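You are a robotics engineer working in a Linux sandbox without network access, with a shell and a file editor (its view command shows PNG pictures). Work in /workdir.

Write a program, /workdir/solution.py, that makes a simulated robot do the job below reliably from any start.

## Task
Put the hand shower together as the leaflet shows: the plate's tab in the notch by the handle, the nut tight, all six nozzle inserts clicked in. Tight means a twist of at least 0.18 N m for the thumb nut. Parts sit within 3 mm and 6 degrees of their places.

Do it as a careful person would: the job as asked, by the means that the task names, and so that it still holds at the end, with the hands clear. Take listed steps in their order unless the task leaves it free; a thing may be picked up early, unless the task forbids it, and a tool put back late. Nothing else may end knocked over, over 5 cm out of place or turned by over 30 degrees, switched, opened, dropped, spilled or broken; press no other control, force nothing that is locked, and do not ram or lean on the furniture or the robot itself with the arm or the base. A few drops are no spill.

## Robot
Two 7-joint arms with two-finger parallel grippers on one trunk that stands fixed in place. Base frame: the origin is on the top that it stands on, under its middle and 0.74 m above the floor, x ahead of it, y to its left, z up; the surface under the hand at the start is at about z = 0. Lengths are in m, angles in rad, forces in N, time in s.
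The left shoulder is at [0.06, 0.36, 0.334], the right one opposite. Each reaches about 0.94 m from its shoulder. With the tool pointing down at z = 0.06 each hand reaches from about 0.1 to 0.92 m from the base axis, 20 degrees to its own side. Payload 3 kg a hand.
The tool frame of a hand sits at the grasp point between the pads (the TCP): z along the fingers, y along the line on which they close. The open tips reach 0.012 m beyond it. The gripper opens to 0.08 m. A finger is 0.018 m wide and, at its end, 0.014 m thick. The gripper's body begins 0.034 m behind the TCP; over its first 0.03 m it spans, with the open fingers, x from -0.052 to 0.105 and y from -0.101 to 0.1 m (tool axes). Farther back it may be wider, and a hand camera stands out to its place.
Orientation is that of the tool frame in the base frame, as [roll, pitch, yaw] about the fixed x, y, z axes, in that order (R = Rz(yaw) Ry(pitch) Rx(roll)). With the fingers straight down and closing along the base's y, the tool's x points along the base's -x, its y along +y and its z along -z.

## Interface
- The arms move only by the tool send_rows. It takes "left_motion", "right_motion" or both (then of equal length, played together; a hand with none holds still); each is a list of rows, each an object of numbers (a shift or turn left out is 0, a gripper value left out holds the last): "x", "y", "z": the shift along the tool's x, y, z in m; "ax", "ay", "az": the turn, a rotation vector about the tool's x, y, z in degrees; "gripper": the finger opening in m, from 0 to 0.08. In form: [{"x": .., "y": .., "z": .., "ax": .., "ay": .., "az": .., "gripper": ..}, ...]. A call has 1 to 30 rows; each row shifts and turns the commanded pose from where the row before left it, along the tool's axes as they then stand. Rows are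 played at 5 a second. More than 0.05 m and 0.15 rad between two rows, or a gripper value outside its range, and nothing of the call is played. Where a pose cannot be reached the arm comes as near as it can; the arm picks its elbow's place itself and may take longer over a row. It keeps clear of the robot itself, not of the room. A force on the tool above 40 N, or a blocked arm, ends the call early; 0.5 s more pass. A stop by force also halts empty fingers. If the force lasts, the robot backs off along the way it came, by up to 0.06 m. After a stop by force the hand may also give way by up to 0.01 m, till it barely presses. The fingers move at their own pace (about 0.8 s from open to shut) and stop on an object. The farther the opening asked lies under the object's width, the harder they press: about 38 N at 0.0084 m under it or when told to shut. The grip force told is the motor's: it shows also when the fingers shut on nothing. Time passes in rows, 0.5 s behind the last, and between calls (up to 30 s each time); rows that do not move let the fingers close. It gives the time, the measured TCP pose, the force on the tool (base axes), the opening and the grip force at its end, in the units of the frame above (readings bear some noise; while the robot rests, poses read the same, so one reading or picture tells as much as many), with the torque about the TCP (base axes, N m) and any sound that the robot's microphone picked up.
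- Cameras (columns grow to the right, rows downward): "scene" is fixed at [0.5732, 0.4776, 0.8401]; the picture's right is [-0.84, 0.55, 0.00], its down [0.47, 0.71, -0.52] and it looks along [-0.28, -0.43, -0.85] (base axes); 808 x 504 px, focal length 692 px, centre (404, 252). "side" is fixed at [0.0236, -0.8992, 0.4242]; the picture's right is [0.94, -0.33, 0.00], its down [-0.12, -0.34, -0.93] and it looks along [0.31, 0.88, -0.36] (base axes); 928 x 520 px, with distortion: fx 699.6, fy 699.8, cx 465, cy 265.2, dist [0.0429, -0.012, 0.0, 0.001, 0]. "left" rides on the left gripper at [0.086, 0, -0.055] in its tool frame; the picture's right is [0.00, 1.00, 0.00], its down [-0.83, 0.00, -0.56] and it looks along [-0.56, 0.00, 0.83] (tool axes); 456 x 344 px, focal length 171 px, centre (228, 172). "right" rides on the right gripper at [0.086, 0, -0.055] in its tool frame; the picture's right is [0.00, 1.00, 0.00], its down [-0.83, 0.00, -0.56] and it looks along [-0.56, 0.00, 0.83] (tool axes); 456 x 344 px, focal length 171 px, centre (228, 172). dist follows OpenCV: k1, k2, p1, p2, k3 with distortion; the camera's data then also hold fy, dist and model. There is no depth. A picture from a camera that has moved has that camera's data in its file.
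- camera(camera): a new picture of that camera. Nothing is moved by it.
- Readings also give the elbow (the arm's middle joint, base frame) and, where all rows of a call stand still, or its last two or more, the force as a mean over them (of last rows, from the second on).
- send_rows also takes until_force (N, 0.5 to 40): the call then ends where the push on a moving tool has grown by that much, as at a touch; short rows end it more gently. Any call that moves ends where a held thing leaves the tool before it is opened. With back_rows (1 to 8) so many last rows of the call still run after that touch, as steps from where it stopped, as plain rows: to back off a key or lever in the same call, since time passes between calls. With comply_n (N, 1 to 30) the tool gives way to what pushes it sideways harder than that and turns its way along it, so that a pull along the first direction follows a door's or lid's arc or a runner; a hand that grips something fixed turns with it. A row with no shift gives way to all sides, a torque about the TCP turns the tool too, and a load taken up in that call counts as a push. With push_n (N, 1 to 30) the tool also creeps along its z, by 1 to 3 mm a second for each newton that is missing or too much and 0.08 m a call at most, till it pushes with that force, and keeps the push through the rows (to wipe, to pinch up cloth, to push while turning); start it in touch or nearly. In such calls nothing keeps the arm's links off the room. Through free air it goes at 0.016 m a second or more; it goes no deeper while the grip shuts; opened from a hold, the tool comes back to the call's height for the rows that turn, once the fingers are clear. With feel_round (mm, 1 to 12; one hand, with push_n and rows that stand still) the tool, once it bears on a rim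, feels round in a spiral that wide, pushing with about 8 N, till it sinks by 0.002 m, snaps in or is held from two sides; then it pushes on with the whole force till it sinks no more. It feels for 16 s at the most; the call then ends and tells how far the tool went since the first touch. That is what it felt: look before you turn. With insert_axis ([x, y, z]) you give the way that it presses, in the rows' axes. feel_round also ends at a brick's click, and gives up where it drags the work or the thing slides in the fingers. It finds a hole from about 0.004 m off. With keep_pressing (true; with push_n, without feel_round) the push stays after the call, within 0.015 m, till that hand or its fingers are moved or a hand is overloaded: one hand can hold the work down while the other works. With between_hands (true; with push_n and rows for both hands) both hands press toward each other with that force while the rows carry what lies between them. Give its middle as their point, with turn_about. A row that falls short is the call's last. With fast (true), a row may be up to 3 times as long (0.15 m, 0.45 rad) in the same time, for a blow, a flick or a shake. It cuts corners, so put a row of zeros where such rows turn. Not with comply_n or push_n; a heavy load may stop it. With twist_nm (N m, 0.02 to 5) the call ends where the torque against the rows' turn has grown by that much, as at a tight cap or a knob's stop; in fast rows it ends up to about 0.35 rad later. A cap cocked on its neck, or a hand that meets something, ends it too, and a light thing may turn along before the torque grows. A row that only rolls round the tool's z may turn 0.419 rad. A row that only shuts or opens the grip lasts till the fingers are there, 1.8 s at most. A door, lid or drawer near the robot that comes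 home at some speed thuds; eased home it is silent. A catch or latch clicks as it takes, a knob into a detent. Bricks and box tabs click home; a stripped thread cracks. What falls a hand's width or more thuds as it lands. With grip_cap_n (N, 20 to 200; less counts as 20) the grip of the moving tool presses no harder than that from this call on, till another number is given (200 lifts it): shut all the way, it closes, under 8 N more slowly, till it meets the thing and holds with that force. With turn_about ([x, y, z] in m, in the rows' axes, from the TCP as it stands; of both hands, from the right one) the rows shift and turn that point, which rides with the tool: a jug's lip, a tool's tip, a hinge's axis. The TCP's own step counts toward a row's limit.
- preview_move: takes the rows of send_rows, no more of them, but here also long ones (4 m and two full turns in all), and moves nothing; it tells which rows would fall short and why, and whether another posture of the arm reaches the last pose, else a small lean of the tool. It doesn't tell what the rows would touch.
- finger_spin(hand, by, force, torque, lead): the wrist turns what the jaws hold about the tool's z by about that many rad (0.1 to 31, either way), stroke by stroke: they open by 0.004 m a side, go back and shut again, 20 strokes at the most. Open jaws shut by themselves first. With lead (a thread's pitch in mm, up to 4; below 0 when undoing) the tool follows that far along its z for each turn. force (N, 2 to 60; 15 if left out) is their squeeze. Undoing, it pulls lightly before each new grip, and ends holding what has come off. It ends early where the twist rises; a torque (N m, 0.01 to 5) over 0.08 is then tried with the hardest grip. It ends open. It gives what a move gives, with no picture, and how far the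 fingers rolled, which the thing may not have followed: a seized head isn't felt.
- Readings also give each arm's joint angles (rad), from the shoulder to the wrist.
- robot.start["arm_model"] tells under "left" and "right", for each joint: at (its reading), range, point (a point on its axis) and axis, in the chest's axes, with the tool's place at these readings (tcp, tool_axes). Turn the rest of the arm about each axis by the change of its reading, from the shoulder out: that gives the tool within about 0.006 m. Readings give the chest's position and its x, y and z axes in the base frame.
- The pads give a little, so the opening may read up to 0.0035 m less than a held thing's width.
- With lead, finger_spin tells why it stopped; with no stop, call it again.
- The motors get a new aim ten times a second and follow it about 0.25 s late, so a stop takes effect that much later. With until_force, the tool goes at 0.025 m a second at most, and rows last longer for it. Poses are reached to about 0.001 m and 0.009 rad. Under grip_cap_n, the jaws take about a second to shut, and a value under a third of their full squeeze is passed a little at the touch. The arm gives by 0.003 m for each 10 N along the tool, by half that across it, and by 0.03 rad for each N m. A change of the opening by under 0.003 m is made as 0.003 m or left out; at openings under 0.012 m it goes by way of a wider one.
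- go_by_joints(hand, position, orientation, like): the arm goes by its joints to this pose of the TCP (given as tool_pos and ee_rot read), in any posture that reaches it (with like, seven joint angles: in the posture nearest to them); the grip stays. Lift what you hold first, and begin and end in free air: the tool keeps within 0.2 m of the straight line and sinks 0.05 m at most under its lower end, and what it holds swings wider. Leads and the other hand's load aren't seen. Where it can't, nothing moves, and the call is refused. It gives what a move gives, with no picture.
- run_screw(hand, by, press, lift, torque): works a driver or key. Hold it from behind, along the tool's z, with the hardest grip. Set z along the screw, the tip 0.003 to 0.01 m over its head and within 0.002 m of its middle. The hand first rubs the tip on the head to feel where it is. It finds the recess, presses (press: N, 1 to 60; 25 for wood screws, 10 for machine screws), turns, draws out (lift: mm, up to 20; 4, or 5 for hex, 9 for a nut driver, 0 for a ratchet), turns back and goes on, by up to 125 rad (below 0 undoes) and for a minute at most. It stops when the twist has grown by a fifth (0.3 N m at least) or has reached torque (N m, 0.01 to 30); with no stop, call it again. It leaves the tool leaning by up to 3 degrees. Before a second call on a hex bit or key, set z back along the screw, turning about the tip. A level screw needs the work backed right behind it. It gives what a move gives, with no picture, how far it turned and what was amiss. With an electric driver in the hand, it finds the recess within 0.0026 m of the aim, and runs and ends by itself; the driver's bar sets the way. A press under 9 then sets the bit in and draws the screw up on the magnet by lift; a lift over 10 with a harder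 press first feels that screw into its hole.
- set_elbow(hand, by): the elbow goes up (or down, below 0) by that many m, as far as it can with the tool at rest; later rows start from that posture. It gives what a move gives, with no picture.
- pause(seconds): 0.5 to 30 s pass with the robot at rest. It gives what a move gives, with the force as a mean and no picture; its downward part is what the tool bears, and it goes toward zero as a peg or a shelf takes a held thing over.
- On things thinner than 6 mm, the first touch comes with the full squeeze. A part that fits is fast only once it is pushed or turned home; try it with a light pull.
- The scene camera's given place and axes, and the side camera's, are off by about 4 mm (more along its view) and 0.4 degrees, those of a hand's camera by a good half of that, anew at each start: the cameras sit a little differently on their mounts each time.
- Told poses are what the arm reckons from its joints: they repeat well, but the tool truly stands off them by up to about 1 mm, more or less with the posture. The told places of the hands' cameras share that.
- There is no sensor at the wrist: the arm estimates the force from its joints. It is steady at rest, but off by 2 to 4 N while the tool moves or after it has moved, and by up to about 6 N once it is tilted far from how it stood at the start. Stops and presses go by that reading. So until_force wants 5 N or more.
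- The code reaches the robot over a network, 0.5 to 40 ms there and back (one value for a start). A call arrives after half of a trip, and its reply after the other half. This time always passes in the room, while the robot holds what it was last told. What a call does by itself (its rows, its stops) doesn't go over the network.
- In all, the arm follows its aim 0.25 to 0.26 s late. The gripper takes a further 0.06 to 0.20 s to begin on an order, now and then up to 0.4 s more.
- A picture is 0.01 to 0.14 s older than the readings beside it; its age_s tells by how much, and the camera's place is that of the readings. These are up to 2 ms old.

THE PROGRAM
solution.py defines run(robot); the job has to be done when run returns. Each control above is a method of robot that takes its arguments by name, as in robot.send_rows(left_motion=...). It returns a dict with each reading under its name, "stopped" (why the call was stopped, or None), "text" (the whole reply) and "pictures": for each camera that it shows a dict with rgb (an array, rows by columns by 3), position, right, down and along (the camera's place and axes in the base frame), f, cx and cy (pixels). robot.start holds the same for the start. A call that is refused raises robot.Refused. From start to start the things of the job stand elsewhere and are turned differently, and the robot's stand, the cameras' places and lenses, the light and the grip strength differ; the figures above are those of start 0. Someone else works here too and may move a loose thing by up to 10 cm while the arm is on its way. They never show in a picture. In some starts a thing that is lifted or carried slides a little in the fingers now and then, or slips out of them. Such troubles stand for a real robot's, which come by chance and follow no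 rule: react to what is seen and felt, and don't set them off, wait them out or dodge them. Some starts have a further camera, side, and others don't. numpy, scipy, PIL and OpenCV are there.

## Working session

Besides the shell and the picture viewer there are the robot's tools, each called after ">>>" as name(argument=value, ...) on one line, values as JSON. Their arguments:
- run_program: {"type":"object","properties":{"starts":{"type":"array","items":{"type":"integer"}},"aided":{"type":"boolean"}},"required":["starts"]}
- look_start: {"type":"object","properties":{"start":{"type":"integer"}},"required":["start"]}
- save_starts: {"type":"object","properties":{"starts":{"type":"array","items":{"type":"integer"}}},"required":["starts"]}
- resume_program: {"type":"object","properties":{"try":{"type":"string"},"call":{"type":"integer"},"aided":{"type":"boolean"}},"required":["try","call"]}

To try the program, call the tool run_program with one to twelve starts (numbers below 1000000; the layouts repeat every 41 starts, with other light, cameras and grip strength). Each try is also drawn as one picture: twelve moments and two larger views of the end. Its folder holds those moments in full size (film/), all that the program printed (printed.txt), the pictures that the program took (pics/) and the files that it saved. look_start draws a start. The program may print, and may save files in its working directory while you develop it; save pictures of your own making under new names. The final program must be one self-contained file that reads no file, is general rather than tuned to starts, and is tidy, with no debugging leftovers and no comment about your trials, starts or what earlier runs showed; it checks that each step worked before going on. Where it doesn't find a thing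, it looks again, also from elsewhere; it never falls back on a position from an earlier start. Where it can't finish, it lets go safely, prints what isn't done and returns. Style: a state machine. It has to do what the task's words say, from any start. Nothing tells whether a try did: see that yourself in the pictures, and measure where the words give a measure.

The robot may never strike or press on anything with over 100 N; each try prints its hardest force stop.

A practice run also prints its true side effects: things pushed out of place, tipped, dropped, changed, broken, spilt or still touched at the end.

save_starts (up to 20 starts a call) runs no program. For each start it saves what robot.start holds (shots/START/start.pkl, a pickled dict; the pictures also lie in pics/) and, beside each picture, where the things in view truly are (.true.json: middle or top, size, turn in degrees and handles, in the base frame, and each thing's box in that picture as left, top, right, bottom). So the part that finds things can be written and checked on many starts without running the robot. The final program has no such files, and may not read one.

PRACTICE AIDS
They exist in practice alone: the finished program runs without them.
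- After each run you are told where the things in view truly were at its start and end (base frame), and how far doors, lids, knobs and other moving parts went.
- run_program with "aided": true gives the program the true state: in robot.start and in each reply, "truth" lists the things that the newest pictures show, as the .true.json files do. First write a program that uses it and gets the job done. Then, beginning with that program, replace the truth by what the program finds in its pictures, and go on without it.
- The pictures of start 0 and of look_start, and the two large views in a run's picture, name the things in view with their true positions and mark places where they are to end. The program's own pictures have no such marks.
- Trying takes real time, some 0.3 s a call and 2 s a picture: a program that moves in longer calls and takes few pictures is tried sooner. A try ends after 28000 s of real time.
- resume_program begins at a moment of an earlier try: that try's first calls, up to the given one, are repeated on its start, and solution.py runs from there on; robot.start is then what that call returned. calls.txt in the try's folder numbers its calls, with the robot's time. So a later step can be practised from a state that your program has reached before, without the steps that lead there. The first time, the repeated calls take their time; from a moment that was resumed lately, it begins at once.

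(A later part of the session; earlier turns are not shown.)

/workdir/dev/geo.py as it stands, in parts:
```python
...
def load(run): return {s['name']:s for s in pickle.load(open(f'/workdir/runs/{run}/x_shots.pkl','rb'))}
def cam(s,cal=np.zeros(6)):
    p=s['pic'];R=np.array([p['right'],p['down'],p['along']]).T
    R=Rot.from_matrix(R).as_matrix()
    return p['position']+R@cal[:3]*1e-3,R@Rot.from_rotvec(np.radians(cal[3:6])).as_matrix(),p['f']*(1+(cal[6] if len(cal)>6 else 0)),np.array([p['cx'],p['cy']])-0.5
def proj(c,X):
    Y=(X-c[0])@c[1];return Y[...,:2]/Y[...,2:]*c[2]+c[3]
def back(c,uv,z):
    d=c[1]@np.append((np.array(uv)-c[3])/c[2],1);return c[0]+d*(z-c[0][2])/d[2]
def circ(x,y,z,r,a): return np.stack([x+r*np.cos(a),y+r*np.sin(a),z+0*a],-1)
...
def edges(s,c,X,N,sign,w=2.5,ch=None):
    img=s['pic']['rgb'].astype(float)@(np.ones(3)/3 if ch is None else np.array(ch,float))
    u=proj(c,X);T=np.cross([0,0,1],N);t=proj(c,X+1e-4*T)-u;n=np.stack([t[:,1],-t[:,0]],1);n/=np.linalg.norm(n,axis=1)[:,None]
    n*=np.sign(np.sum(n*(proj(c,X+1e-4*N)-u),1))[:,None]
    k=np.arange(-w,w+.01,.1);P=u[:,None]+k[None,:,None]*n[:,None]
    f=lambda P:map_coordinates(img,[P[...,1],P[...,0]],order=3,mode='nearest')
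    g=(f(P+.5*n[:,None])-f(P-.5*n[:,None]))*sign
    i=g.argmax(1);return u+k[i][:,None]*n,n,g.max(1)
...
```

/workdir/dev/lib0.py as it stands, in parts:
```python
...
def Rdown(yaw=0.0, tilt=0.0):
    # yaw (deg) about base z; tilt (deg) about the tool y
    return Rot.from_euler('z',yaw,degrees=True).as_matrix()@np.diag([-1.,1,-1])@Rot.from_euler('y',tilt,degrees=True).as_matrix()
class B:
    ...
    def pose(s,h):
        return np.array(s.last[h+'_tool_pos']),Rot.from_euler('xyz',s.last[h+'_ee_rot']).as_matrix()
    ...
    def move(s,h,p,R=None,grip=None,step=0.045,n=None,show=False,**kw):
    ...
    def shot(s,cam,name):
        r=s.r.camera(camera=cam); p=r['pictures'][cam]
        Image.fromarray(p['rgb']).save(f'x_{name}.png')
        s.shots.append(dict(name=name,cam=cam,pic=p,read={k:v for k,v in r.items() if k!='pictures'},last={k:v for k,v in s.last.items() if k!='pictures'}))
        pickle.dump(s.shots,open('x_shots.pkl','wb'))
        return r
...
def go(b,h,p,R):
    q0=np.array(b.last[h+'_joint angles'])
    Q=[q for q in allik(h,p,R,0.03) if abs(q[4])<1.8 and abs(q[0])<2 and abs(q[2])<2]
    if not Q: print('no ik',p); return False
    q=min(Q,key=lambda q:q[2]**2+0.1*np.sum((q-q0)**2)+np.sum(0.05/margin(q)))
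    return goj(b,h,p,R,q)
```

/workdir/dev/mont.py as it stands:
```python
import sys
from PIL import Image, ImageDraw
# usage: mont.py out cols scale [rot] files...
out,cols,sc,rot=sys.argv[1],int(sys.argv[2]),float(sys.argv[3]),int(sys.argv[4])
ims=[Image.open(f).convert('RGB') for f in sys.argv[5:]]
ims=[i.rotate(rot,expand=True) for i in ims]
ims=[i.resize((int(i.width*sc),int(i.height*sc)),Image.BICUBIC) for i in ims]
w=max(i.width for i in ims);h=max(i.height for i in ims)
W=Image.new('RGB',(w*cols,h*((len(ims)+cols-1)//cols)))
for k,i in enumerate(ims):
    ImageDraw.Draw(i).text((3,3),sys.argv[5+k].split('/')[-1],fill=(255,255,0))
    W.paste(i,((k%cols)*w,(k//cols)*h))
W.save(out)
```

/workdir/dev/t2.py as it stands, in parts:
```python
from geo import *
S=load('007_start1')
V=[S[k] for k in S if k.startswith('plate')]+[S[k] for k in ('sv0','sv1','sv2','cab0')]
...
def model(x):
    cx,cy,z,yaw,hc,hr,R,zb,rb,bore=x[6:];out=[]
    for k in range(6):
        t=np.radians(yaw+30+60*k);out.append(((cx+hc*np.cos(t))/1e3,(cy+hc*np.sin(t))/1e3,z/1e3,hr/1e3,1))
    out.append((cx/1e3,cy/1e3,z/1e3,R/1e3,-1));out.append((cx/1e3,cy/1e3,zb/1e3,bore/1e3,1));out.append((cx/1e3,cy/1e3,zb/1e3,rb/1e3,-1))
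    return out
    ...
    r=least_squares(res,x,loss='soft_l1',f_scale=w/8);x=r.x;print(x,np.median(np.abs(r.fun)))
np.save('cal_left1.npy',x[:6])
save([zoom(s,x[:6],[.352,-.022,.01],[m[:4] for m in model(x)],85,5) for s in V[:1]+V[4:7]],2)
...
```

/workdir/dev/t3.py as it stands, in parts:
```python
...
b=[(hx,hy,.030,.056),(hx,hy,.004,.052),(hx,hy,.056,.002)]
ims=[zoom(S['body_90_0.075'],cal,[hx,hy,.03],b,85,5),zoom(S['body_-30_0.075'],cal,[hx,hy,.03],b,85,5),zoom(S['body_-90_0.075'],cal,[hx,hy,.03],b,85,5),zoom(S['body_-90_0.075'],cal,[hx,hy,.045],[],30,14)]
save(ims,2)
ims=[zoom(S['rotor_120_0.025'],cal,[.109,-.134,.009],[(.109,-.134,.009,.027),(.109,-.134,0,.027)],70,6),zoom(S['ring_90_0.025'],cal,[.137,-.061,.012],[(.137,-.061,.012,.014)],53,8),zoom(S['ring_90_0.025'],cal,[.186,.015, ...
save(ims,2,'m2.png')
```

View /workdir/dev/m.png

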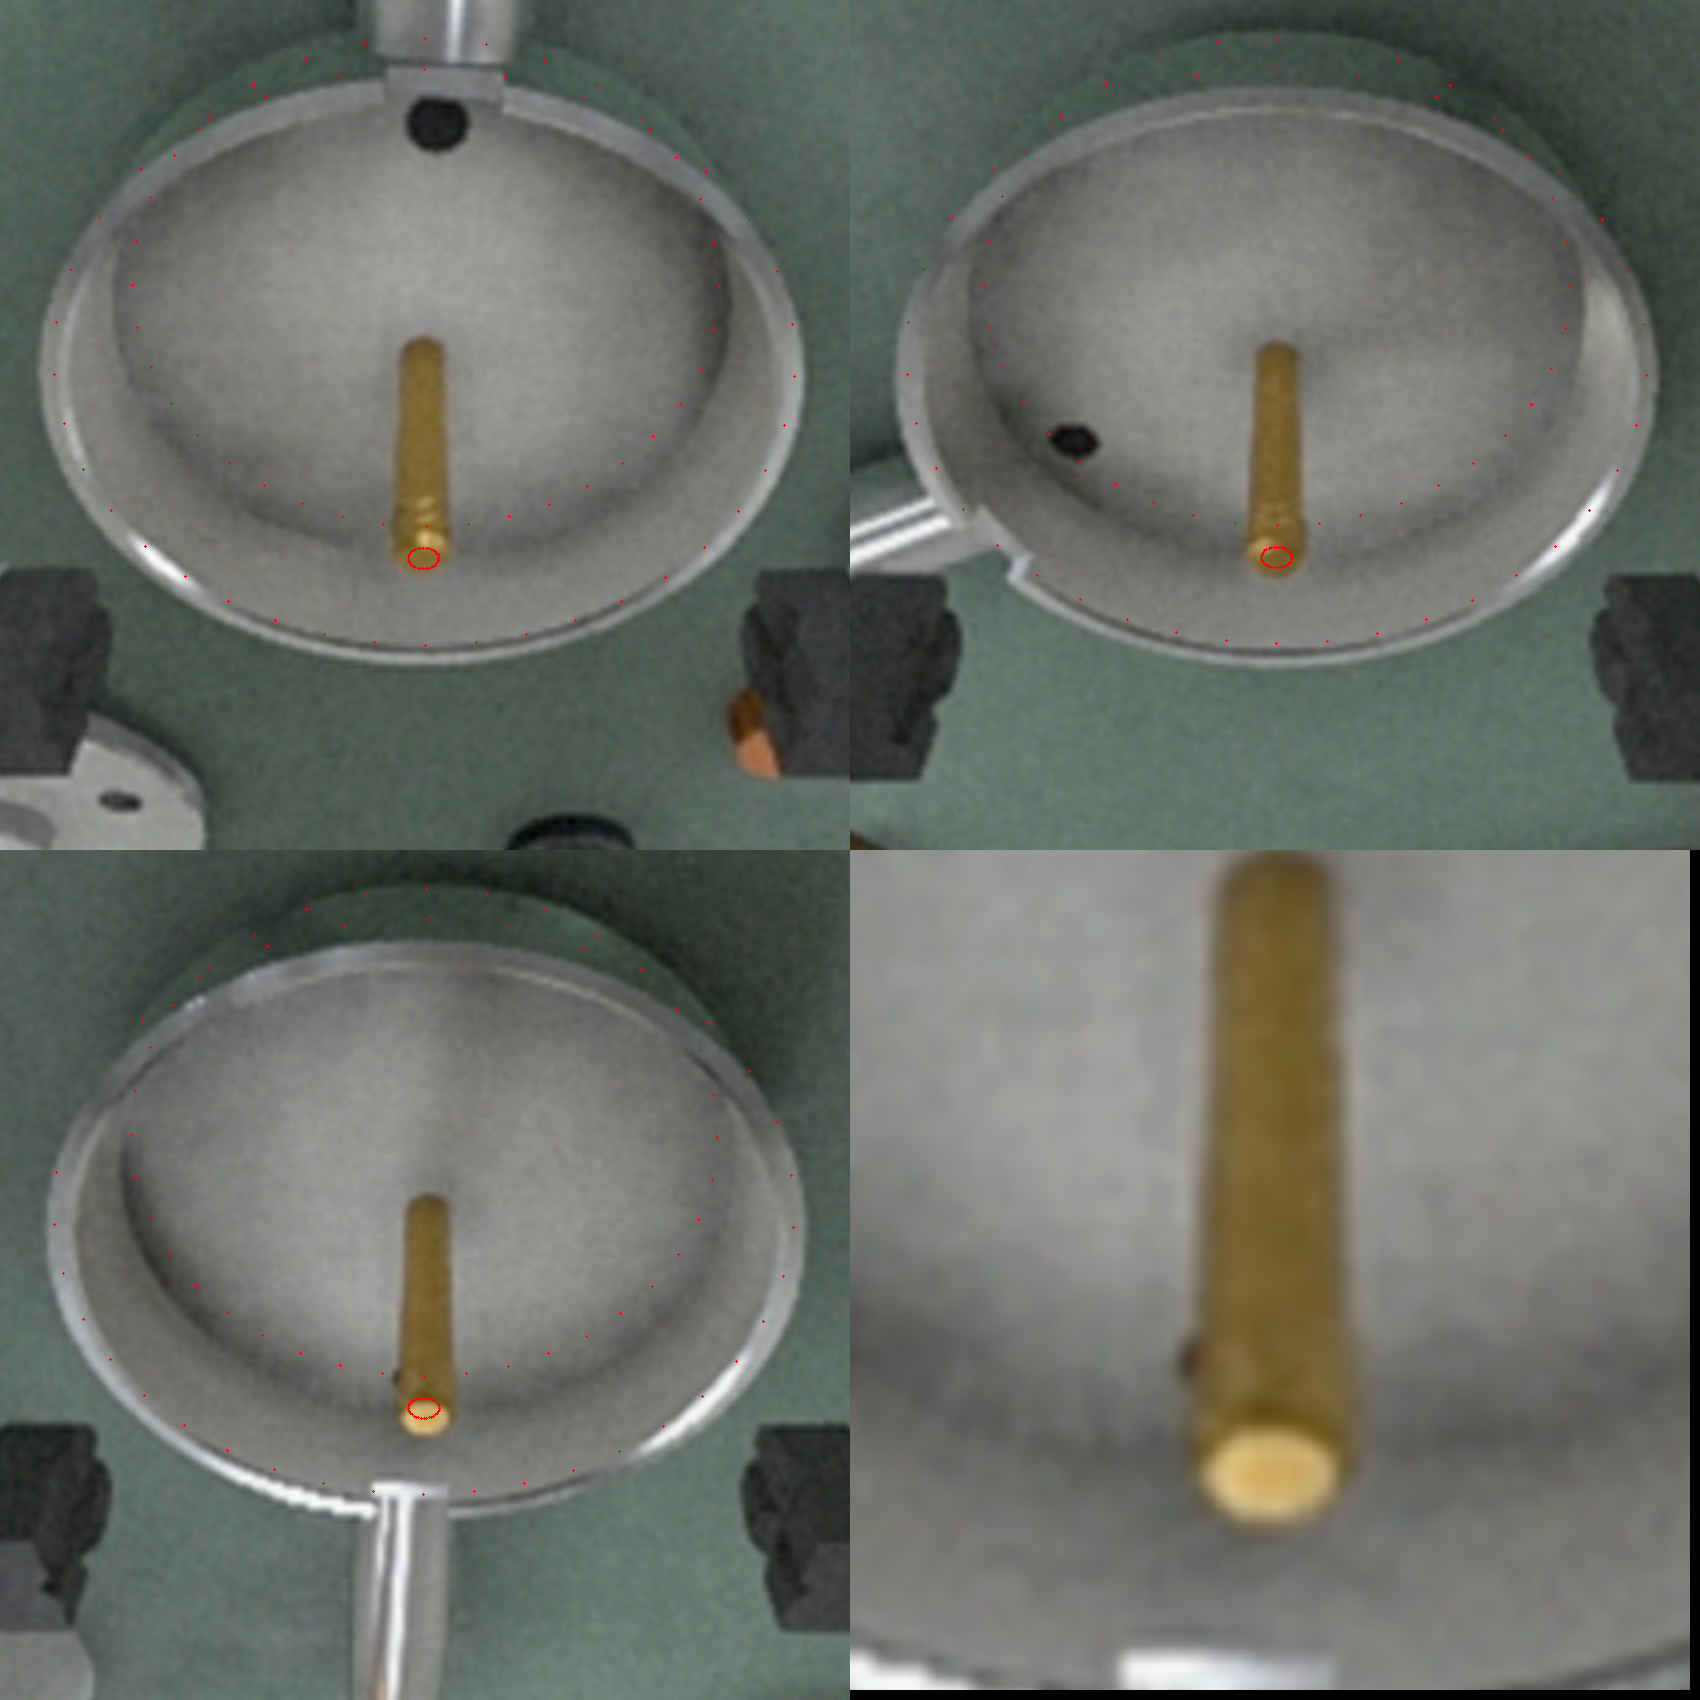

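View /workdir/dev/m2.png

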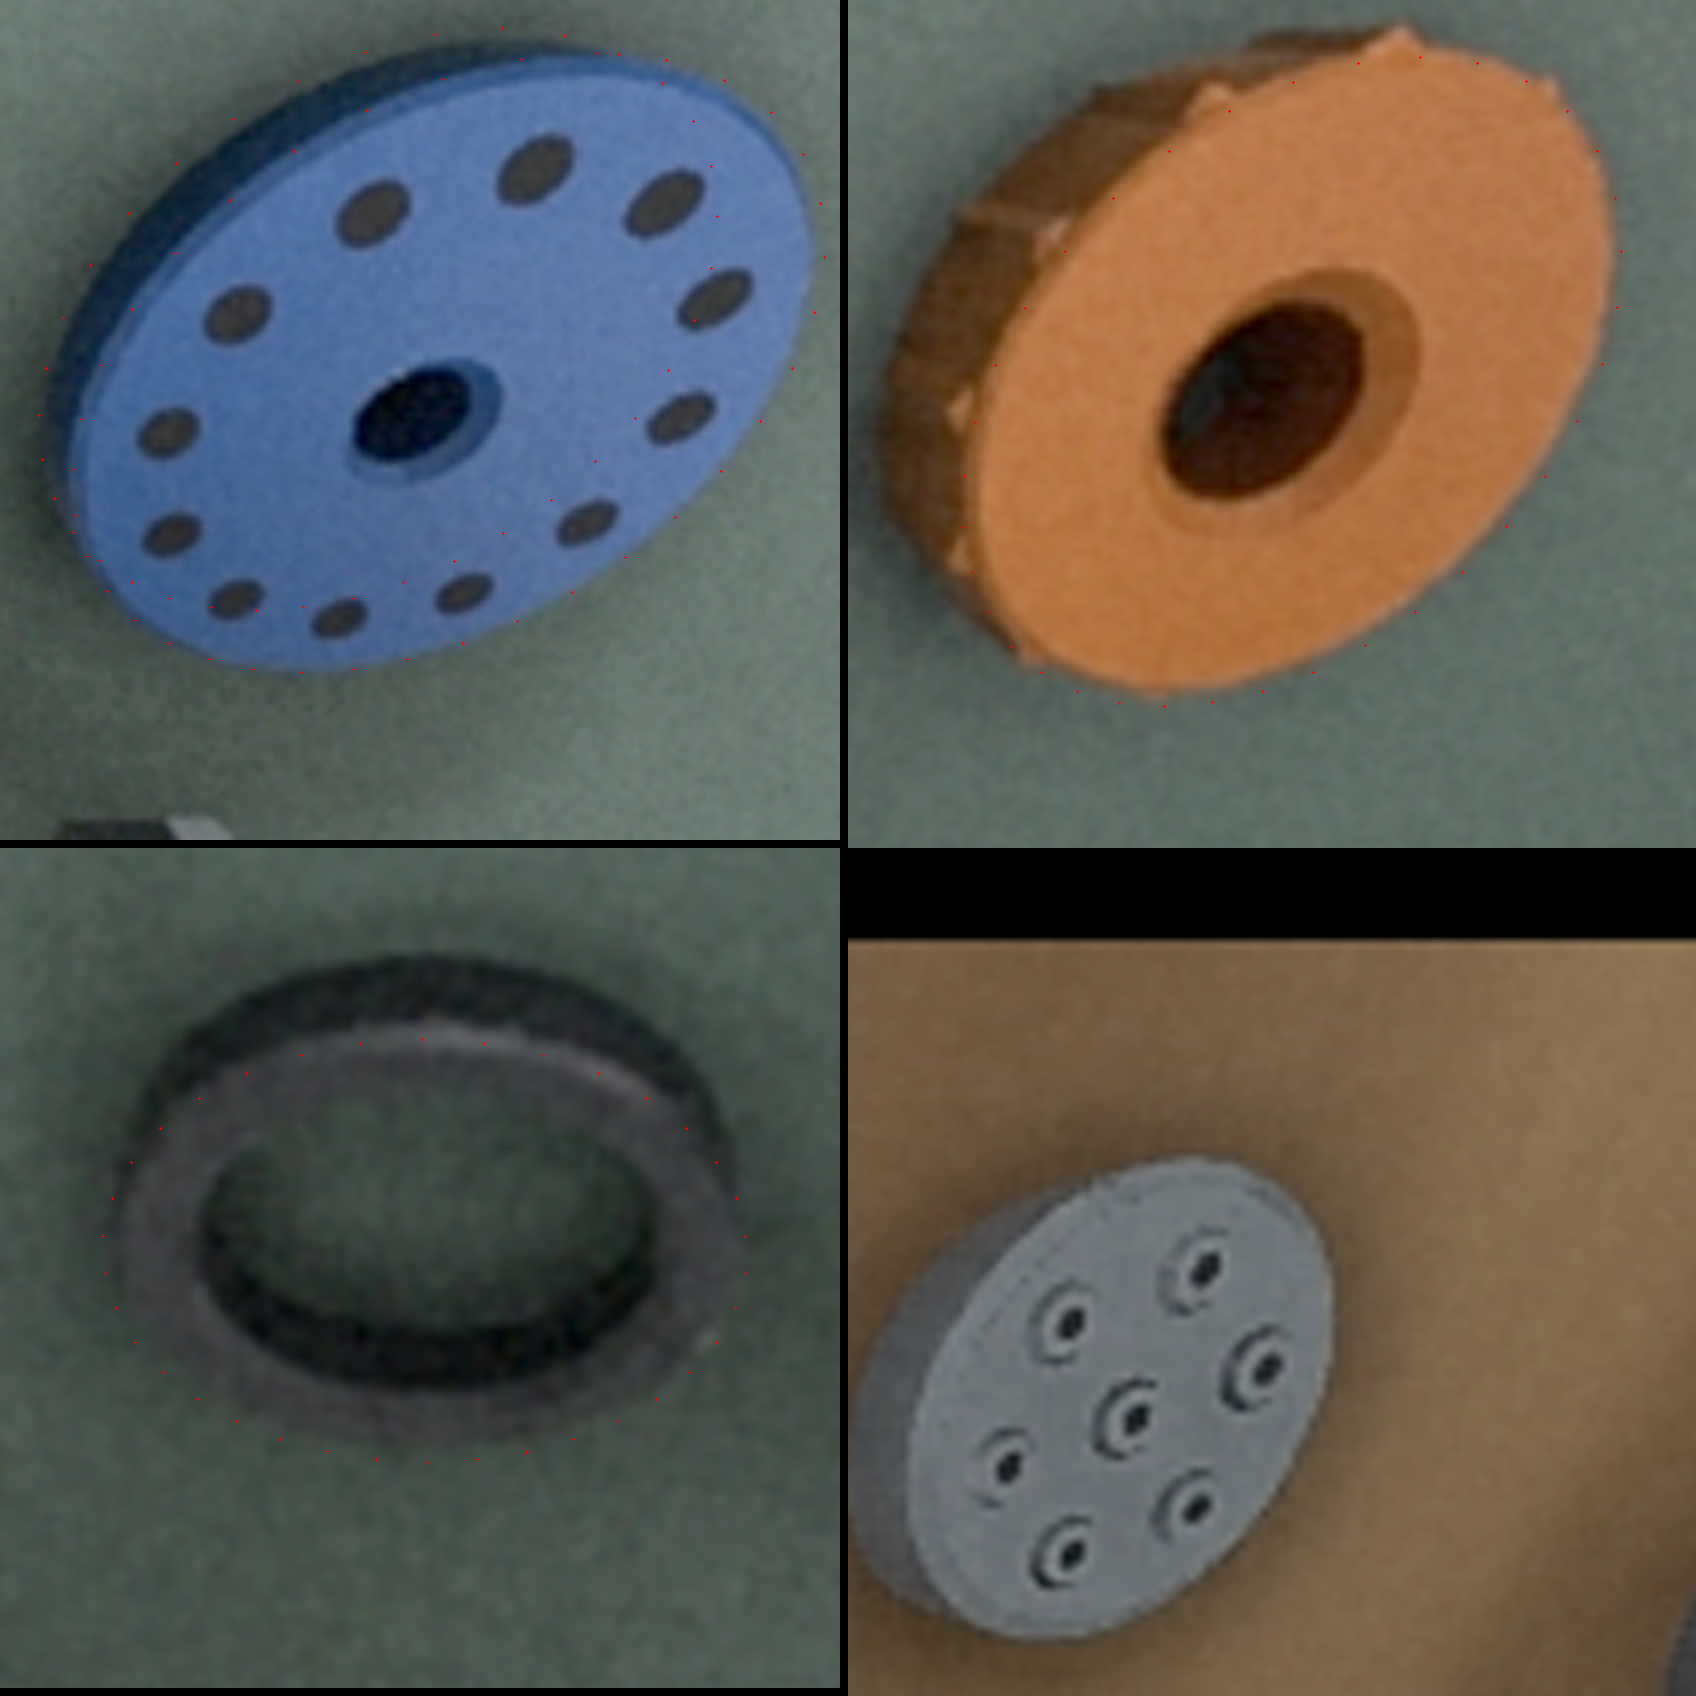

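```bash
cd /workdir/dev; cat > t4.py <<'E'
from geo import *
S=load('007_start1');cal=np.load('cal_left1.npy')
a=np.linspace(0,2*np.pi,48,endpoint=False);N=np.stack([np.cos(a),np.sin(a),0*a],1)
def fit(V,x,model,cal=cal,ws=(4,3,2,1.5,1.2),thr=5,name=''):
    x=np.array(x,float)
    for w in ws:
        obs=[]
        for s in V:
            c=cam(S[s],cal)
            for k,m in enumerate(model(x)):
                X=circ(*np.array(m[:4])/1e3,a);u,n,g=edges(S[s],c,X,N,m[4],w,m[5]);ok=g>thr
                if len(m)>6:
                    v=c[0]-X;v=v[:,:2]/np.linalg.norm(v[:,:2],axis=1)[:,None];ok&=np.sum(v*N[:,:2],1)*m[6]>0.15
                obs.append((c,k,u,n,ok))
        def res(x):
            M=model(x);return np.concatenate([(np.sum((proj(c,circ(*np.array(M[k][:4])/1e3,a))-u)*n,1))[ok] for c,k,u,n,ok in obs])
        r=least_squares(res,x,loss='soft_l1',f_scale=w/8);x=r.x
    print(name,x,np.median(np.abs(r.fun)),len(r.fun));return x
B=[k for k in S if k.startswith('body')]
G=[1,-2,1];Y=[.5,.5,-1];L=None
x=fit(B,[230.5,-188,34,56],lambda x:[(*x,-1,G)],name='rim')
x=fit(B,[230.5,-188,34,56],lambda x:[(*x,-1,G,-1)],name='rim far')
fit(B,[230.5,-188,56.5,3.3,11,4],lambda x:[(x[0],x[1],x[2],x[3],-1,Y,-1),(x[0],x[1],x[4],x[5],-1,Y,1)],name='stud',ws=(2,1.5,1))
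print([back(cam(S[k],cal),proj(cam(S[k],cal),np.array([.2305,-.188,.03])).round()+(np.array(p)/5-85),z) for k,p in(('body_90_0.075',(437,124)),('body_-30_0.075',(1073-850,441))) for z in(.010,.012,.014)])
fit(B[1:],[228.5,-226,12,4.5],lambda x:[(*x,1,L)],name='inlet',ws=(6,4,2,1.5,1))
D=['rotor_120_0.025','disc_100_0.025']
fit(D,[109,-134,9,20,2.3,2],lambda x:[(x[0]+x[3]*np.cos(np.radians(x[5]+30*k)),x[1]+x[3]*np.sin(np.radians(x[5]+30*k)),x[2],x[4],1,[0,0,1]) for k in range(12)],name='disc dots')
fit(D,[109,-134,8,27],lambda x:[(*x,-1,[-1,0,1],-1)],name='disc rim')
fit(D,[109,-134,7.5,4.5],lambda x:[(*x,1,[0,0,1],-1)],name='disc bore',ws=(2,1.5,1))
fit(D,[109,-134,9,6],lambda x:[(*x,1,[0,0,1])],name='disc chamfer',ws=(1.5,1,1),thr=2)
D=['rotor_120_0.025','ring_90_0.025','ring_0_0.025','disc_100_0.025']
fit(D,[137,-61,12,13.5],lambda x:[(*x,-1,[1,0,0])],name='rotor rim')
fit(D,[137,-61,10.5,4.5],lambda x:[(*x,1,[1,0,0],-1)],name='rotor bore',ws=(2,1.5,1))
fit(D,[137,-61,12,6],lambda x:[(*x,1,[1,0,0])],name='rotor chamfer',ws=(1.5,1,1),thr=2)
D=['ring_90_0.025','ring_0_0.025','post0','sv2']
fit(D,[186,15,8,20],lambda x:[(*x,1,[-.5,1,-.5],-1)],name='ring outer',thr=2)
fit(D,[186,15,8,14.5],lambda x:[(*x,-1,[-.5,1,-.5],1)],name='ring inner',thr=2)
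fit(D,[186,15,0,14.5],lambda x:[(*x,-1,[0,1,0],-1)],name='ring inner bottom',thr=2)
fit(D,[186,15,0,20],lambda x:[(*x,1,[0,1,0],1)],name='ring outer bottom',thr=2)
D=['ins_0','ins_-80','nut0','nut2','nut1']
for p in((349,-425),(349,-480),(401,-480)):
  fit(D,[*p,22,10,14,10],lambda x:[(*x[:4],1,[1,0,-1],-1),(x[0],x[1],x[4],x[5],1,[1,0,-1],1)],cal=np.zeros(6),name='ins')
fit(['nut0','nut1','nut2'],[236,-490,12,14.5],lambda x:[(*x,-1,L)],cal=np.zeros(6),name='nut')
# room
def tri(obs):
    A=[];b=[]
    for k,uv in obs:
        c=cam(S[k],cal);d=c[1]@np.append((np.array(uv)/1.35-c[3])/c[2],1);d/=np.linalg.norm(d);P=np.eye(3)-np.outer(d,d);A.append(P);b.append(P@c[0])
    return np.linalg.lstsq(np.vstack(A),np.hstack(b),rcond=None)[0]
print('table corner',back(cam(S['cab0'],cal),np.array([459,272])/1.35,0),back(cam(S['sv0'],cal),np.array([510,790-464])/1.35,0))
print('leaflet foot',back(cam(S['sv0'],cal),np.array([326,700-464])/1.35,0),back(cam(S['sv0'],cal),np.array([53,688-464])/1.35,0),'top',tri([('cab0',(236,375)),('cab1',(1001-615,226))]))
print('bracket',tri([('cab1',(690-615,372)),('cab2',(1507-1230,368))]),tri([('cab1',(1017-615,372)),('cab2',(1507-1230,368))]))
print('post',tri([('post0',(308,1241-928)),('post1',(912-615,1232-928))]),tri([('post0',(358,1238-928)),('sv1',(700-615,660-464))]),tri([('post0',(342,1350-928)),('post1',(982-615,1350-928))]))
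print(back(cam(S['sv1'],cal),np.array([735-615,625-464])/1.35,0),back(cam(S['sv2'],cal),np.array([1710-1230,645-464])/1.35,0))
E
python3 t4.py
```

```text
rim [ 230.803 -188.272   34.738   56.093] 0.5535440022282783 172
rim far [ 230.793 -188.289   34.777   56.047] 0.528651941198812 114
stud [ 230.784 -188.618   55.896    3.363   12.983    3.343] 0.2784681285894911 176
[array([ 0.229, -0.229,  0.01 ]), array([ 0.229, -0.23 ,  0.012]), array([ 0.229, -0.231,  0.014]), array([ 0.23 , -0.233,  0.01 ]), array([ 0.229, -0.231,  0.012]), array([ 0.228, -0.23 ,  0.014])]
inlet [ 228.7   -230.29    12.731    4.508] 0.10185694659782188 144
disc dots [ 108.393 -133.728    8.947   20.068    2.372    2.274] 0.10430074429171199 1152
disc rim [ 108.292 -133.839    8.104   26.823] 0.21203629832019855 54
disc bore [ 108.357 -133.732    7.161    4.446] 0.14458352857866824 44
disc chamfer [ 108.526 -133.816    9.032    5.73 ] 0.20066857036626953 96
rotor rim [137.014 -61.68   11.663  13.741] 0.3886673943171521 192
rotor bore [137.112 -61.638  10.417   4.573] 0.2536539133037698 90
rotor chamfer [136.855 -61.619  12.24    5.667] 0.37254481694503516 186
ring outer [185.997  14.329   7.282  20.302] 0.5845036369051377 94
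ring inner [185.722  14.859   7.038  15.253] 0.48180692378799095 70
ring inner bottom [185.564  14.633   1.769  14.679] 0.1808435710712502 91
ring outer bottom [185.812  14.62    0.948  20.289] 0.1965044575079913 76
ins [ 350.638 -428.524   16.941    9.84     8.018    8.772] 0.4842667992546084 188
ins [ 350.36  -481.867   17.969    9.237    7.412    7.866] 0.5673763659352341 186
ins [ 400.556 -481.981   18.075    9.261    9.646    9.034] 0.4302024894180233 141
nut [ 239.285 -491.043   10.873   14.457] 0.9039669978583136 105
table corner [0.731 0.447 0.   ] [0.729 0.449 0.   ]
leaflet foot [0.487 0.031 0.   ] [ 0.465 -0.397  0.   ] top [0.627 0.025 0.267]
bracket [ 0.724 -0.574  0.577] [ 0.375 -0.058  0.305]
post [0.07  0.023 0.101] [ 0.085 -0.019  0.106] [-0.031 -0.     0.213]
[ 0.054 -0.008  0.   ] [0.048 0.01  0.   ]
```

```bash
cd /workdir; cat >> dev/lib0.py <<'E'
def brief(r,h):
    t=[l for l in r['text'].split('\n') if not any(l.startswith(k) for k in('left_','right_','chest','t:','left joints','right joints'))]
    print('   ',h,r['t'],r[h+'_tool_pos'],'F',r[h+'_force'],'T',r[h+'_wrist_torque'],'w',r[h+'_width'],'g',r[h+'_finger_force'],t)
def rows(b,h,R,**kw):
    r=b.last=b.r.send_rows(**{h+'_motion':R},**kw); brief(r,h)
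    if r['stopped'] or any(k in kw for k in('push_n','comply_n','twist_nm','until_force')): b.cmd[h]=b.pose(h)
    return r
def grip(b,h,w,**kw): return rows(b,h,[dict(gripper=w)],**kw)
def things(b,cam='scene',names=None):
    r=b.r.camera(camera=cam)
    for t in r['truth']:
        if names is None or t['name'] in names: print('      ',t)
    return r['truth']
def down(b,h,z,step=0.004,**kw):
    p,R=b.cmd[h]; rs=b.rows(h,[p[0],p[1],z],R,step=step); b.cmd[h]=(np.array([p[0],p[1],z]),R)
    r=b.last=b.r.send_rows(**{h+'_motion':rs},**kw); brief(r,h)
    if r['stopped']: b.cmd[h]=b.pose(h)
    return r
E
cat dev/lib0.py dev/kin0.py > solution.py; cat >> solution.py <<'E'
def run(robot):
    b=B(robot); h='left'
    b.move('right',[0.35,-0.65,0.3])
    b.move('left',[0.42,0.1,0.33])
    go(b,h,[0.3,0.0,0.2],Rdown(0))
    head=np.array([.2308,-.1884])
    for name,p,yaw,yaw2,zg,w,dz in (('flow disc',[.1084,-.1337],100,60,.0135,.054,.013),('rotor',[.137,-.0616],150,60,.0135,.028,.022),('face plate',[.3512,-.0188],60,37,.023,.028,.031),('spray ring',[.1858,.0146],90,60,.0135,.041,.041)):
        print('=====',name)
        go(b,h,p+[0.12],Rdown(yaw)); grip(b,h,min(.08,w+.02))
        down(b,h,zg+.015,.02); down(b,h,zg,until_force=8)
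        b.shot(h,name+'_0')
        grip(b,h,0.0,grip_cap_n=20); rows(b,h,[{}]*3)
        b.shot(h,name+'_1')
        down(b,h,.12,.02)
        go(b,h,[*head,0.12],Rdown(yaw2))
        down(b,h,.060+zg,.02); b.shot(h,name+'_2')
        things(b,h,[name,'shower body'])
        down(b,h,zg+dz-.003,.003,until_force=8)
        rows(b,h,[{}]*3)
        b.shot(h,name+'_3')
        grip(b,h,w+.008)
        down(b,h,.1,.02); b.shot(h,name+'_4')
        things(b,h,[name,'shower body'])
E
```

```text
(no output)
```

>>> run_program(starts=[1], aided=true)

```text
start 1: the program ran to its end; ended at 94 s after 83 calls; force stops 0; side effects: none; picture: runs/008_start1/film.png
truly, at the start (base frame, m): shower body middle [0.227, -0.261, 0.028], turned -93.0 degrees; flow disc middle [0.109, -0.134, 0.005], turned -118.0 degrees; rotor middle [0.137, -0.061, 0.006], turned -59.0 degrees; face plate middle [0.352, -0.022, 0.01], turned -70.0 degrees; spray ring middle [0.186, 0.015, 0.004], turned -86.0 degrees; nozzle insert middle [0.349, -0.425, 0.015], turned -90.0 degrees; nozzle insert middle [0.349, -0.48, 0.015], turned -90.0 degrees; nozzle insert middle [0.349, -0.535, 0.015], turned -90.0 degrees; nozzle insert middle [0.401, -0.425, 0.015], turned -90.0 degrees; nozzle insert middle [0.401, -0.48, 0.015], turned -90.0 degrees; nozzle insert middle [0.401, -0.535, 0.015], turned -90.0 degrees; thumb nut middle [0.236, -0.49, 0.006], turned -104.0 degrees; leaflet middle [0.567, -0.185, 0.133], turned -93.0 degrees
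truly, at the end (base frame, m): shower body middle [0.227, -0.261, 0.028], turned -93.0 degrees; flow disc middle [0.231, -0.189, 0.017], turned -158.0 degrees; rotor middle [0.231, -0.189, 0.027], turned -149.0 degrees; face plate middle [0.231, -0.192, 0.04], turned -93.0 degrees; spray ring middle [0.231, -0.188, 0.044], turned -115.0 degrees; nozzle insert middle [0.349, -0.425, 0.015], turned -90.0 degrees; nozzle insert middle [0.349, -0.48, 0.015], turned -90.0 degrees; nozzle insert middle [0.349, -0.535, 0.015], turned -90.0 degrees; nozzle insert middle [0.401, -0.425, 0.015], turned -90.0 degrees; nozzle insert middle [0.401, -0.48, 0.015], turned -90.0 degrees; nozzle insert middle [0.401, -0.535, 0.015], turned -90.0 degrees; thumb nut middle [0.236, -0.49, 0.006], turned -104.0 degrees; leaflet middle [0.567, -0.185, 0.133], turned -93.0 degrees
0.03, 0.11, -0.05] w 0.0365 g 0.1 []
    left 72.4 [0.2308, -0.1886, 0.1006] F [0.0, -0.6, -0.2] T [0.06, 0.01, -0.05] w 0.0365 g 0.1 []
       {'name': 'shower body', 'centre': [0.227, -0.261, 0.028], 'size': [0.258, 0.112, 0.056], 'yaw': -93.0, 'tilt': 0, 'foot_top_z': [0.0, 0.057]}
       {'name': 'face plate', 'centre': [0.231, -0.192, 0.04], 'size': [0.119, 0.112, 0.019], 'yaw': -93.0, 'tilt': 0, 'foot_top_z': [0.03, 0.049]}
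===== spray ring
goj [0.1858, 0.0146, 0.12] [1.038, -0.063, 0.19, 2.827, 0.038, 0.379, -3.522] like [ 1.069 -0.063  0.159  2.83   0.027  0.373 -3.51 ] err [ 0.4 -0.1  0.4] 75.9 None
    left 76.8 [0.1862, 0.0145, 0.1204] F [-0.3, -1.5, -0.5] T [0.11, -0.03, -0.13] w 0.0605 g 0.1 []
    left 78.3 [0.1861, 0.0149, 0.028] F [-0.7, -0.4, -0.2] T [-0.01, 0.11, -0.13] w 0.0605 g 0.1 []
    left 79.7 [0.1858, 0.0139, 0.0135] F [-1.4, 0.6, -1.1] T [-0.11, -0.17, -0.07] w 0.0605 g 0.0 []
    left 81.3 [0.1857, 0.0148, 0.0133] F [-1.4, 0.3, -1.1] T [-0.09, -0.1, -0.09] w 0.04 g 18.1 []
    left 82.4 [0.1857, 0.0148, 0.0133] F [-1.4, 0.3, -1.0] T [-0.08, -0.09, -0.08] w 0.04 g 17.3 []
    left 84.2 [0.1854, 0.015, 0.1205] F [-1.2, -0.5, -0.5] T [-0.02, -0.06, -0.07] w 0.04 g 17.5 []
goj [np.float64(0.2308), np.float64(-0.1884), 0.12] [0.442, 0.586, 0.836, 2.098, -0.656, 0.737, -3.529] like [ 0.455  0.579  0.823  2.097 -0.642  0.734 -3.54 ] err [ 0.5 -0.2 -0.1] 86.2 None
    left 87.3 [0.2305, -0.1885, 0.0731] F [0.1, 0.2, 0.9] T [-0.03, 0.03, 0.0] w 0.04 g 17.6 []
       {'name': 'shower body', 'centre': [0.227, -0.261, 0.028], 'size': [0.258, 0.112, 0.056], 'yaw': -93.0, 'tilt': 0, 'foot_top_z': [0.0, 0.057]}
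       {'name': 'spray ring', 'centre': [0.231, -0.188, 0.064], 'size': [0.041, 0.041, 0.008], 'yaw': -115.0, 'tilt': 0, 'foot_top_z': [0.059, 0.068]}
    left 89.6 [0.2308, -0.1884, 0.0535] F [-0.1, 1.2, 5.4] T [0.06, 0.06, -0.17] w 0.04 g 18.1 []
    left 90.7 [0.2308, -0.1884, 0.0535] F [-0.1, 0.9, 5.2] T [0.06, 0.07, -0.18] w 0.04 g 17.5 []
    left 92.6 [0.2307, -0.1883, 0.0534] F [-0.1, -0.1, 0.2] T [0.02, 0.05, -0.17] w 0.0491 g 0.0 []
    left 93.8 [0.2312, -0.1881, 0.0988] F [-0.1, -0.8, -0.6] T [0.02, 0.12, -0.13] w 0.0491 g 0.0 []
       {'name': 'shower body', 'centre': [0.227, -0.261, 0.028], 'size': [0.258, 0.112, 0.056], 'yaw': -93.0, 'tilt': 0, 'foot_top_z': [0.0, 0.057]}
       {'name': 'spray ring', 'centre': [0.231, -0.188, 0.044], 'size': [0.041, 0.041, 0.008], 'yaw': -115.0, 'tilt': 0, 'foot_top_z': [0.04, 0.048]}
```

```bash
cd /workdir; cut -c1-210 runs/008_start1/printed.txt | sed -n 1,70p; cd runs/008_start1; python3 ../../dev/mont.py ../../dev/m.png 4 1 0 x_flow*_[1234].png x_rotor_[1234].png x_face*_[1234].png x_spray*_[1234].png
```

```text
right to [ 0.35 -0.65  0.3 ] err mm [-0.4 -0.1  0.5] deg [-0.   -0.11  0.  ] F [-1.2, -0.4, -1.1] w 0.0801 stop None t 1.7 []
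left to [0.42 0.1  0.33] err mm [-0.3  0.4 -0.4] deg [-0.11 -0.11  0.06] F [-0.7, -0.3, -0.9] w 0.0801 stop None t 3.6 []
goj [0.3, 0.0, 0.2] [0.801, -0.127, 0.187, 2.601, 0.033, 0.667, 0.96] like [ 0.832 -0.127  0.154  2.6    0.031  0.667  0.96 ] err [-0.5  0.1 -0.2] 4.8 None
===== flow disc
goj [0.1084, -0.1337, 0.12] [1.21, 0.234, 0.25, 2.41, -0.12, 0.51, -2.978] like [ 1.269  0.229  0.194  2.414 -0.091  0.505 -3.   ] err [ 0.3 -0.3 -0.4] 10.8 None
    left 11.8 [0.1087, -0.134, 0.1196] F [-0.4, -0.5, -0.4] T [0.04, -0.03, -0.02] w 0.0739 g 0.0 []
    left 13.3 [0.1079, -0.1338, 0.0282] F [0.2, 0.3, -0.7] T [0.02, 0.01, -0.08] w 0.0739 g 0.1 []
    left 14.6 [0.108, -0.1339, 0.0137] F [-0.4, 0.2, -0.3] T [-0.08, -0.03, -0.15] w 0.0739 g 0.1 []
    left 16.2 [0.108, -0.1338, 0.0137] F [-0.4, 0.2, -0.3] T [-0.07, -0.02, -0.15] w 0.053 g 17.8 []
    left 17.4 [0.108, -0.1338, 0.0137] F [-0.4, 0.3, -0.3] T [-0.08, -0.02, -0.16] w 0.053 g 18.3 []
    left 19.2 [0.108, -0.1328, 0.1208] F [-0.1, -0.9, -1.1] T [0.0, 0.1, -0.14] w 0.053 g 18.3 []
goj [np.float64(0.2308), np.float64(-0.1884), 0.12] [0.398, 0.616, 0.883, 2.094, -0.705, 0.754, -3.501] like [ 0.411  0.608  0.871  2.092 -0.691  0.756 -3.51 ] err [ 0.3  0.2 -0.3] 21.3 None
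    left 22.4 [0.2309, -0.1885, 0.0739] F [-0.7, -0.8, 0.3] T [0.08, -0.01, -0.06] w 0.053 g 17.8 []
       {'name': 'shower body', 'centre': [0.227, -0.261, 0.028], 'size': [0.258, 0.112, 0.056], 'yaw': -93.0, 'tilt': 0, 'foot_top_z': [0.0, 0.057]}
       {'name': 'flow disc', 'centre': [0.23, -0.189, 0.064], 'size': [0.054, 0.054, 0.009], 'yaw': -158.0, 'tilt': 0, 'foot_top_z': [0.059, 0.069]}
    left 26.8 [0.2312, -0.1884, 0.0256] F [-1.7, -1.6, 0.6] T [0.13, -0.16, -0.08] w 0.053 g 17.7 ["stopped in row 17 (left hand): the force on the tool changed by as much as was asked; the commanded pose now l
    left 27.9 [0.2312, -0.1884, 0.0256] F [-1.6, -1.6, 0.5] T [0.13, -0.16, -0.09] w 0.053 g 17.4 []
    left 29.4 [0.2312, -0.1884, 0.0256] F [-1.6, -1.6, 0.3] T [0.13, -0.15, -0.07] w 0.062 g 0.1 []
    left 30.8 [0.2309, -0.1886, 0.0996] F [-0.7, 0.2, -0.5] T [-0.07, 0.03, -0.09] w 0.062 g 0.2 []
       {'name': 'shower body', 'centre': [0.227, -0.262, 0.028], 'size': [0.258, 0.112, 0.056], 'yaw': -93.0, 'tilt': 0, 'foot_top_z': [0.0, 0.057]}
       {'name': 'flow disc', 'centre': [0.23, -0.189, 0.017], 'size': [0.054, 0.054, 0.009], 'yaw': -158.0, 'tilt': 0, 'foot_top_z': [0.012, 0.021]}
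===== rotor
goj [0.137, -0.0616, 0.12] [1.133, 0.08, 0.248, 2.639, -0.054, 0.424, -2.236] like [ 1.201  0.079  0.183  2.638 -0.035  0.426 -2.25 ] err [0.5 0.  0.1] 33.3 None
    left 34.4 [0.1374, -0.0615, 0.1199] F [1.3, 0.0, -0.2] T [-0.05, 0.12, -0.1] w 0.048 g 0.0 []
    left 35.9 [0.1368, -0.0617, 0.0288] F [-1.0, -1.3, -0.9] T [0.05, 0.03, -0.03] w 0.048 g 0.0 []
    left 37.2 [0.1365, -0.0616, 0.014] F [-0.4, -1.4, -0.4] T [0.2, -0.03, -0.04] w 0.048 g 0.1 []
    left 38.9 [0.1365, -0.0616, 0.014] F [-0.5, -1.4, -0.4] T [0.21, -0.02, -0.04] w 0.0268 g 17.7 []
    left 40.0 [0.1365, -0.0616, 0.014] F [-0.4, -1.4, -0.4] T [0.19, -0.02, -0.04] w 0.0268 g 17.5 []
    left 41.8 [0.1371, -0.0611, 0.1204] F [-0.4, -0.7, 0.1] T [0.03, 0.1, -0.17] w 0.0268 g 17.7 []
goj [np.float64(0.2308), np.float64(-0.1884), 0.12] [0.398, 0.616, 0.885, 2.094, -0.712, 0.754, -3.491] like [ 0.411  0.608  0.871  2.092 -0.691  0.756 -3.51 ] err [-0.5 -0.2  0.1] 44.4 None
    left 45.5 [0.2304, -0.1888, 0.0731] F [-0.2, -1.2, -0.6] T [0.09, 0.02, -0.11] w 0.0268 g 17.2 []
       {'name': 'shower body', 'centre': [0.227, -0.262, 0.028], 'size': [0.258, 0.112, 0.056], 'yaw': -93.0, 'tilt': 0, 'foot_top_z': [0.0, 0.057]}
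       {'name': 'rotor', 'centre': [0.23, -0.189, 0.065], 'size': [0.028, 0.028, 0.012], 'yaw': -149.0, 'tilt': 0, 'foot_top_z': [0.059, 0.071]}
    left 49.0 [0.231, -0.1887, 0.035] F [-0.7, 1.7, 6.3] T [-0.08, -0.01, -0.15] w 0.0268 g 18.1 []
    left 50.1 [0.2309, -0.1887, 0.035] F [-0.7, 1.3, 6.1] T [-0.05, -0.01, -0.14] w 0.0268 g 17.3 []
    left 51.5 [0.2307, -0.1887, 0.0349] F [-0.7, 0.0, 0.5] T [-0.11, 0.01, -0.14] w 0.0359 g 0.0 []
    left 52.9 [0.2306, -0.1883, 0.1003] F [0.0, -0.3, -1.4] T [0.0, 0.1, -0.1] w 0.0359 g 0.1 []
       {'name': 'shower body', 'centre': [0.227, -0.262, 0.028], 'size': [0.258, 0.112, 0.056], 'yaw': -93.0, 'tilt': 0, 'foot_top_z': [0.0, 0.057]}
       {'name': 'rotor', 'centre': [0.23, -0.189, 0.027], 'size': [0.028, 0.028, 0.012], 'yaw': -149.0, 'tilt': 0, 'foot_top_z': [0.021, 0.033]}
===== face plate
goj [0.3512, -0.0188, 0.12] [-0.494, 0.895, 1.36, 2.379, -1.182, 0.965, -3.552] like [-0.495  0.917  1.366  2.374 -1.196  0.989 -3.54 ] err [-0.1  0.5  0.2] 55.2 None
    left 56.1 [0.3511, -0.0184, 0.1201] F [-0.9, 0.6, -0.3] T [-0.14, -0.11, -0.19] w 0.0477 g 0.0 []
    left 57.6 [0.3511, -0.019, 0.0377] F [0.1, -0.9, -0.3] T [0.05, 0.05, -0.08] w 0.0477 g 0.1 []
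    left 59.0 [0.351, -0.019, 0.0227] F [0.0, -0.4, -0.1] T [0.0, 0.01, -0.09] w 0.0477 g 0.1 []
    left 60.6 [0.3511, -0.019, 0.0227] F [-0.1, -0.4, 0.0] T [-0.04, -0.02, -0.11] w 0.0286 g 18.0 []
    left 61.7 [0.3511, -0.0189, 0.0227] F [0.0, -0.4, -0.1] T [-0.01, 0.01, -0.11] w 0.0286 g 17.9 []
    left 63.3 [0.3506, -0.0184, 0.1199] F [0.1, -0.5, -0.9] T [0.08, 0.11, -0.05] w 0.0286 g 17.6 []
goj [np.float64(0.2308), np.float64(-0.1884), 0.12] [0.049, 1.306, 1.424, 2.023, -1.389, 1.328, -3.604] like [ 0.04   1.37   1.457  2.022 -1.437  1.383 -3.6  ] err [-0.1 -0.1 -0.1] 64.9 None
    left 65.8 [0.2305, -0.1889, 0.0829] F [0.6, 0.1, -0.4] T [-0.07, 0.16, -0.11] w 0.0286 g 17.7 []
       {'name': 'shower body', 'centre': [0.227, -0.262, 0.028], 'size': [0.258, 0.112, 0.056], 'yaw': -93.0, 'tilt': 0, 'foot_top_z': [0.0, 0.057]}
       {'name': 'face plate', 'centre': [0.231, -0.192, 0.07], 'size': [0.119, 0.112, 0.019], 'yaw': -93.0, 'tilt': 0, 'foot_top_z': [0.06, 0.079]}
    left 68.7 [0.2309, -0.1886, 0.0525] F [-0.4, -1.0, 3.9] T [0.06, 0.1, -0.05] w 0.0286 g 18.3 []
    left 69.8 [0.2309, -0.1886, 0.0525] F [-0.4, -1.0, 3.9] T [0.05, 0.1, -0.05] w 0.0286 g 17.9 []
    left 71.3 [0.2309, -0.1885, 0.0525] F [-0.3, -1.2, 0.4] T [0.03, 0.11, -0.05] w 0.0365 g 0.1 []
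    left 72.4 [0.2308, -0.1886, 0.1006] F [0.0, -0.6, -0.2] T [0.06, 0.01, -0.05] w 0.0365 g 0.1 []
       {'name': 'shower body', 'centre': [0.227, -0.261, 0.028], 'size': [0.258, 0.112, 0.056], 'yaw': -93.0, 'tilt': 0, 'foot_top_z': [0.0, 0.057]}
       {'name': 'face plate', 'centre': [0.231, -0.192, 0.04], 'size': [0.119, 0.112, 0.019], 'yaw': -93.0, 'tilt': 0, 'foot_top_z': [0.03, 0.049]}
===== spray ring
goj [0.1858, 0.0146, 0.12] [1.038, -0.063, 0.19, 2.827, 0.038, 0.379, -3.522] like [ 1.069 -0.063  0.159  2.83   0.027  0.373 -3.51 ] err [ 0.4 -0.1  0.4] 75.9 None
    left 76.8 [0.1862, 0.0145, 0.1204] F [-0.3, -1.5, -0.5] T [0.11, -0.03, -0.13] w 0.0605 g 0.1 []
    left 78.3 [0.1861, 0.0149, 0.028] F [-0.7, -0.4, -0.2] T [-0.01, 0.11, -0.13] w 0.0605 g 0.1 []
    left 79.7 [0.1858, 0.0139, 0.0135] F [-1.4, 0.6, -1.1] T [-0.11, -0.17, -0.07] w 0.0605 g 0.0 []
    left 81.3 [0.1857, 0.0148, 0.0133] F [-1.4, 0.3, -1.1] T [-0.09, -0.1, -0.09] w 0.04 g 18.1 []
    left 82.4 [0.1857, 0.0148, 0.0133] F [-1.4, 0.3, -1.0] T [-0.08, -0.09, -0.08] w 0.04 g 17.3 []
    left 84.2 [0.1854, 0.015, 0.1205] F [-1.2, -0.5, -0.5] T [-0.02, -0.06, -0.07] w 0.04 g 17.5 []
goj [np.float64(0.2308), np.float64(-0.1884), 0.12] [0.442, 0.586, 0.836, 2.098, -0.656, 0.737, -3.529] like [ 0.455  0.579  0.823  2.097 -0.642  0.734 -3.54 ] err [ 0.5 -0.2 -0.1] 86.2 None
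    left 87.3 [0.2305, -0.1885, 0.0731] F [0.1, 0.2, 0.9] T [-0.03, 0.03, 0.0] w 0.04 g 17.6 []
       {'name': 'shower body', 'centre': [0.227, -0.261, 0.028], 'size': [0.258, 0.112, 0.056], 'yaw': -93.0, 'tilt': 0, 'foot_top_z': [0.0, 0.057]}
       {'name': 'spray ring', 'centre': [0.231, -0.188, 0.064], 'size': [0.041, 0.041, 0.008], 'yaw': -115.0, 'tilt': 0, 'foot_top_z': [0.059, 0.068]}
    left 89.6 [0.2308, -0.1884, 0.0535] F [-0.1, 1.2, 5.4] T [0.06, 0.06, -0.17] w 0.04 g 18.1 []
```

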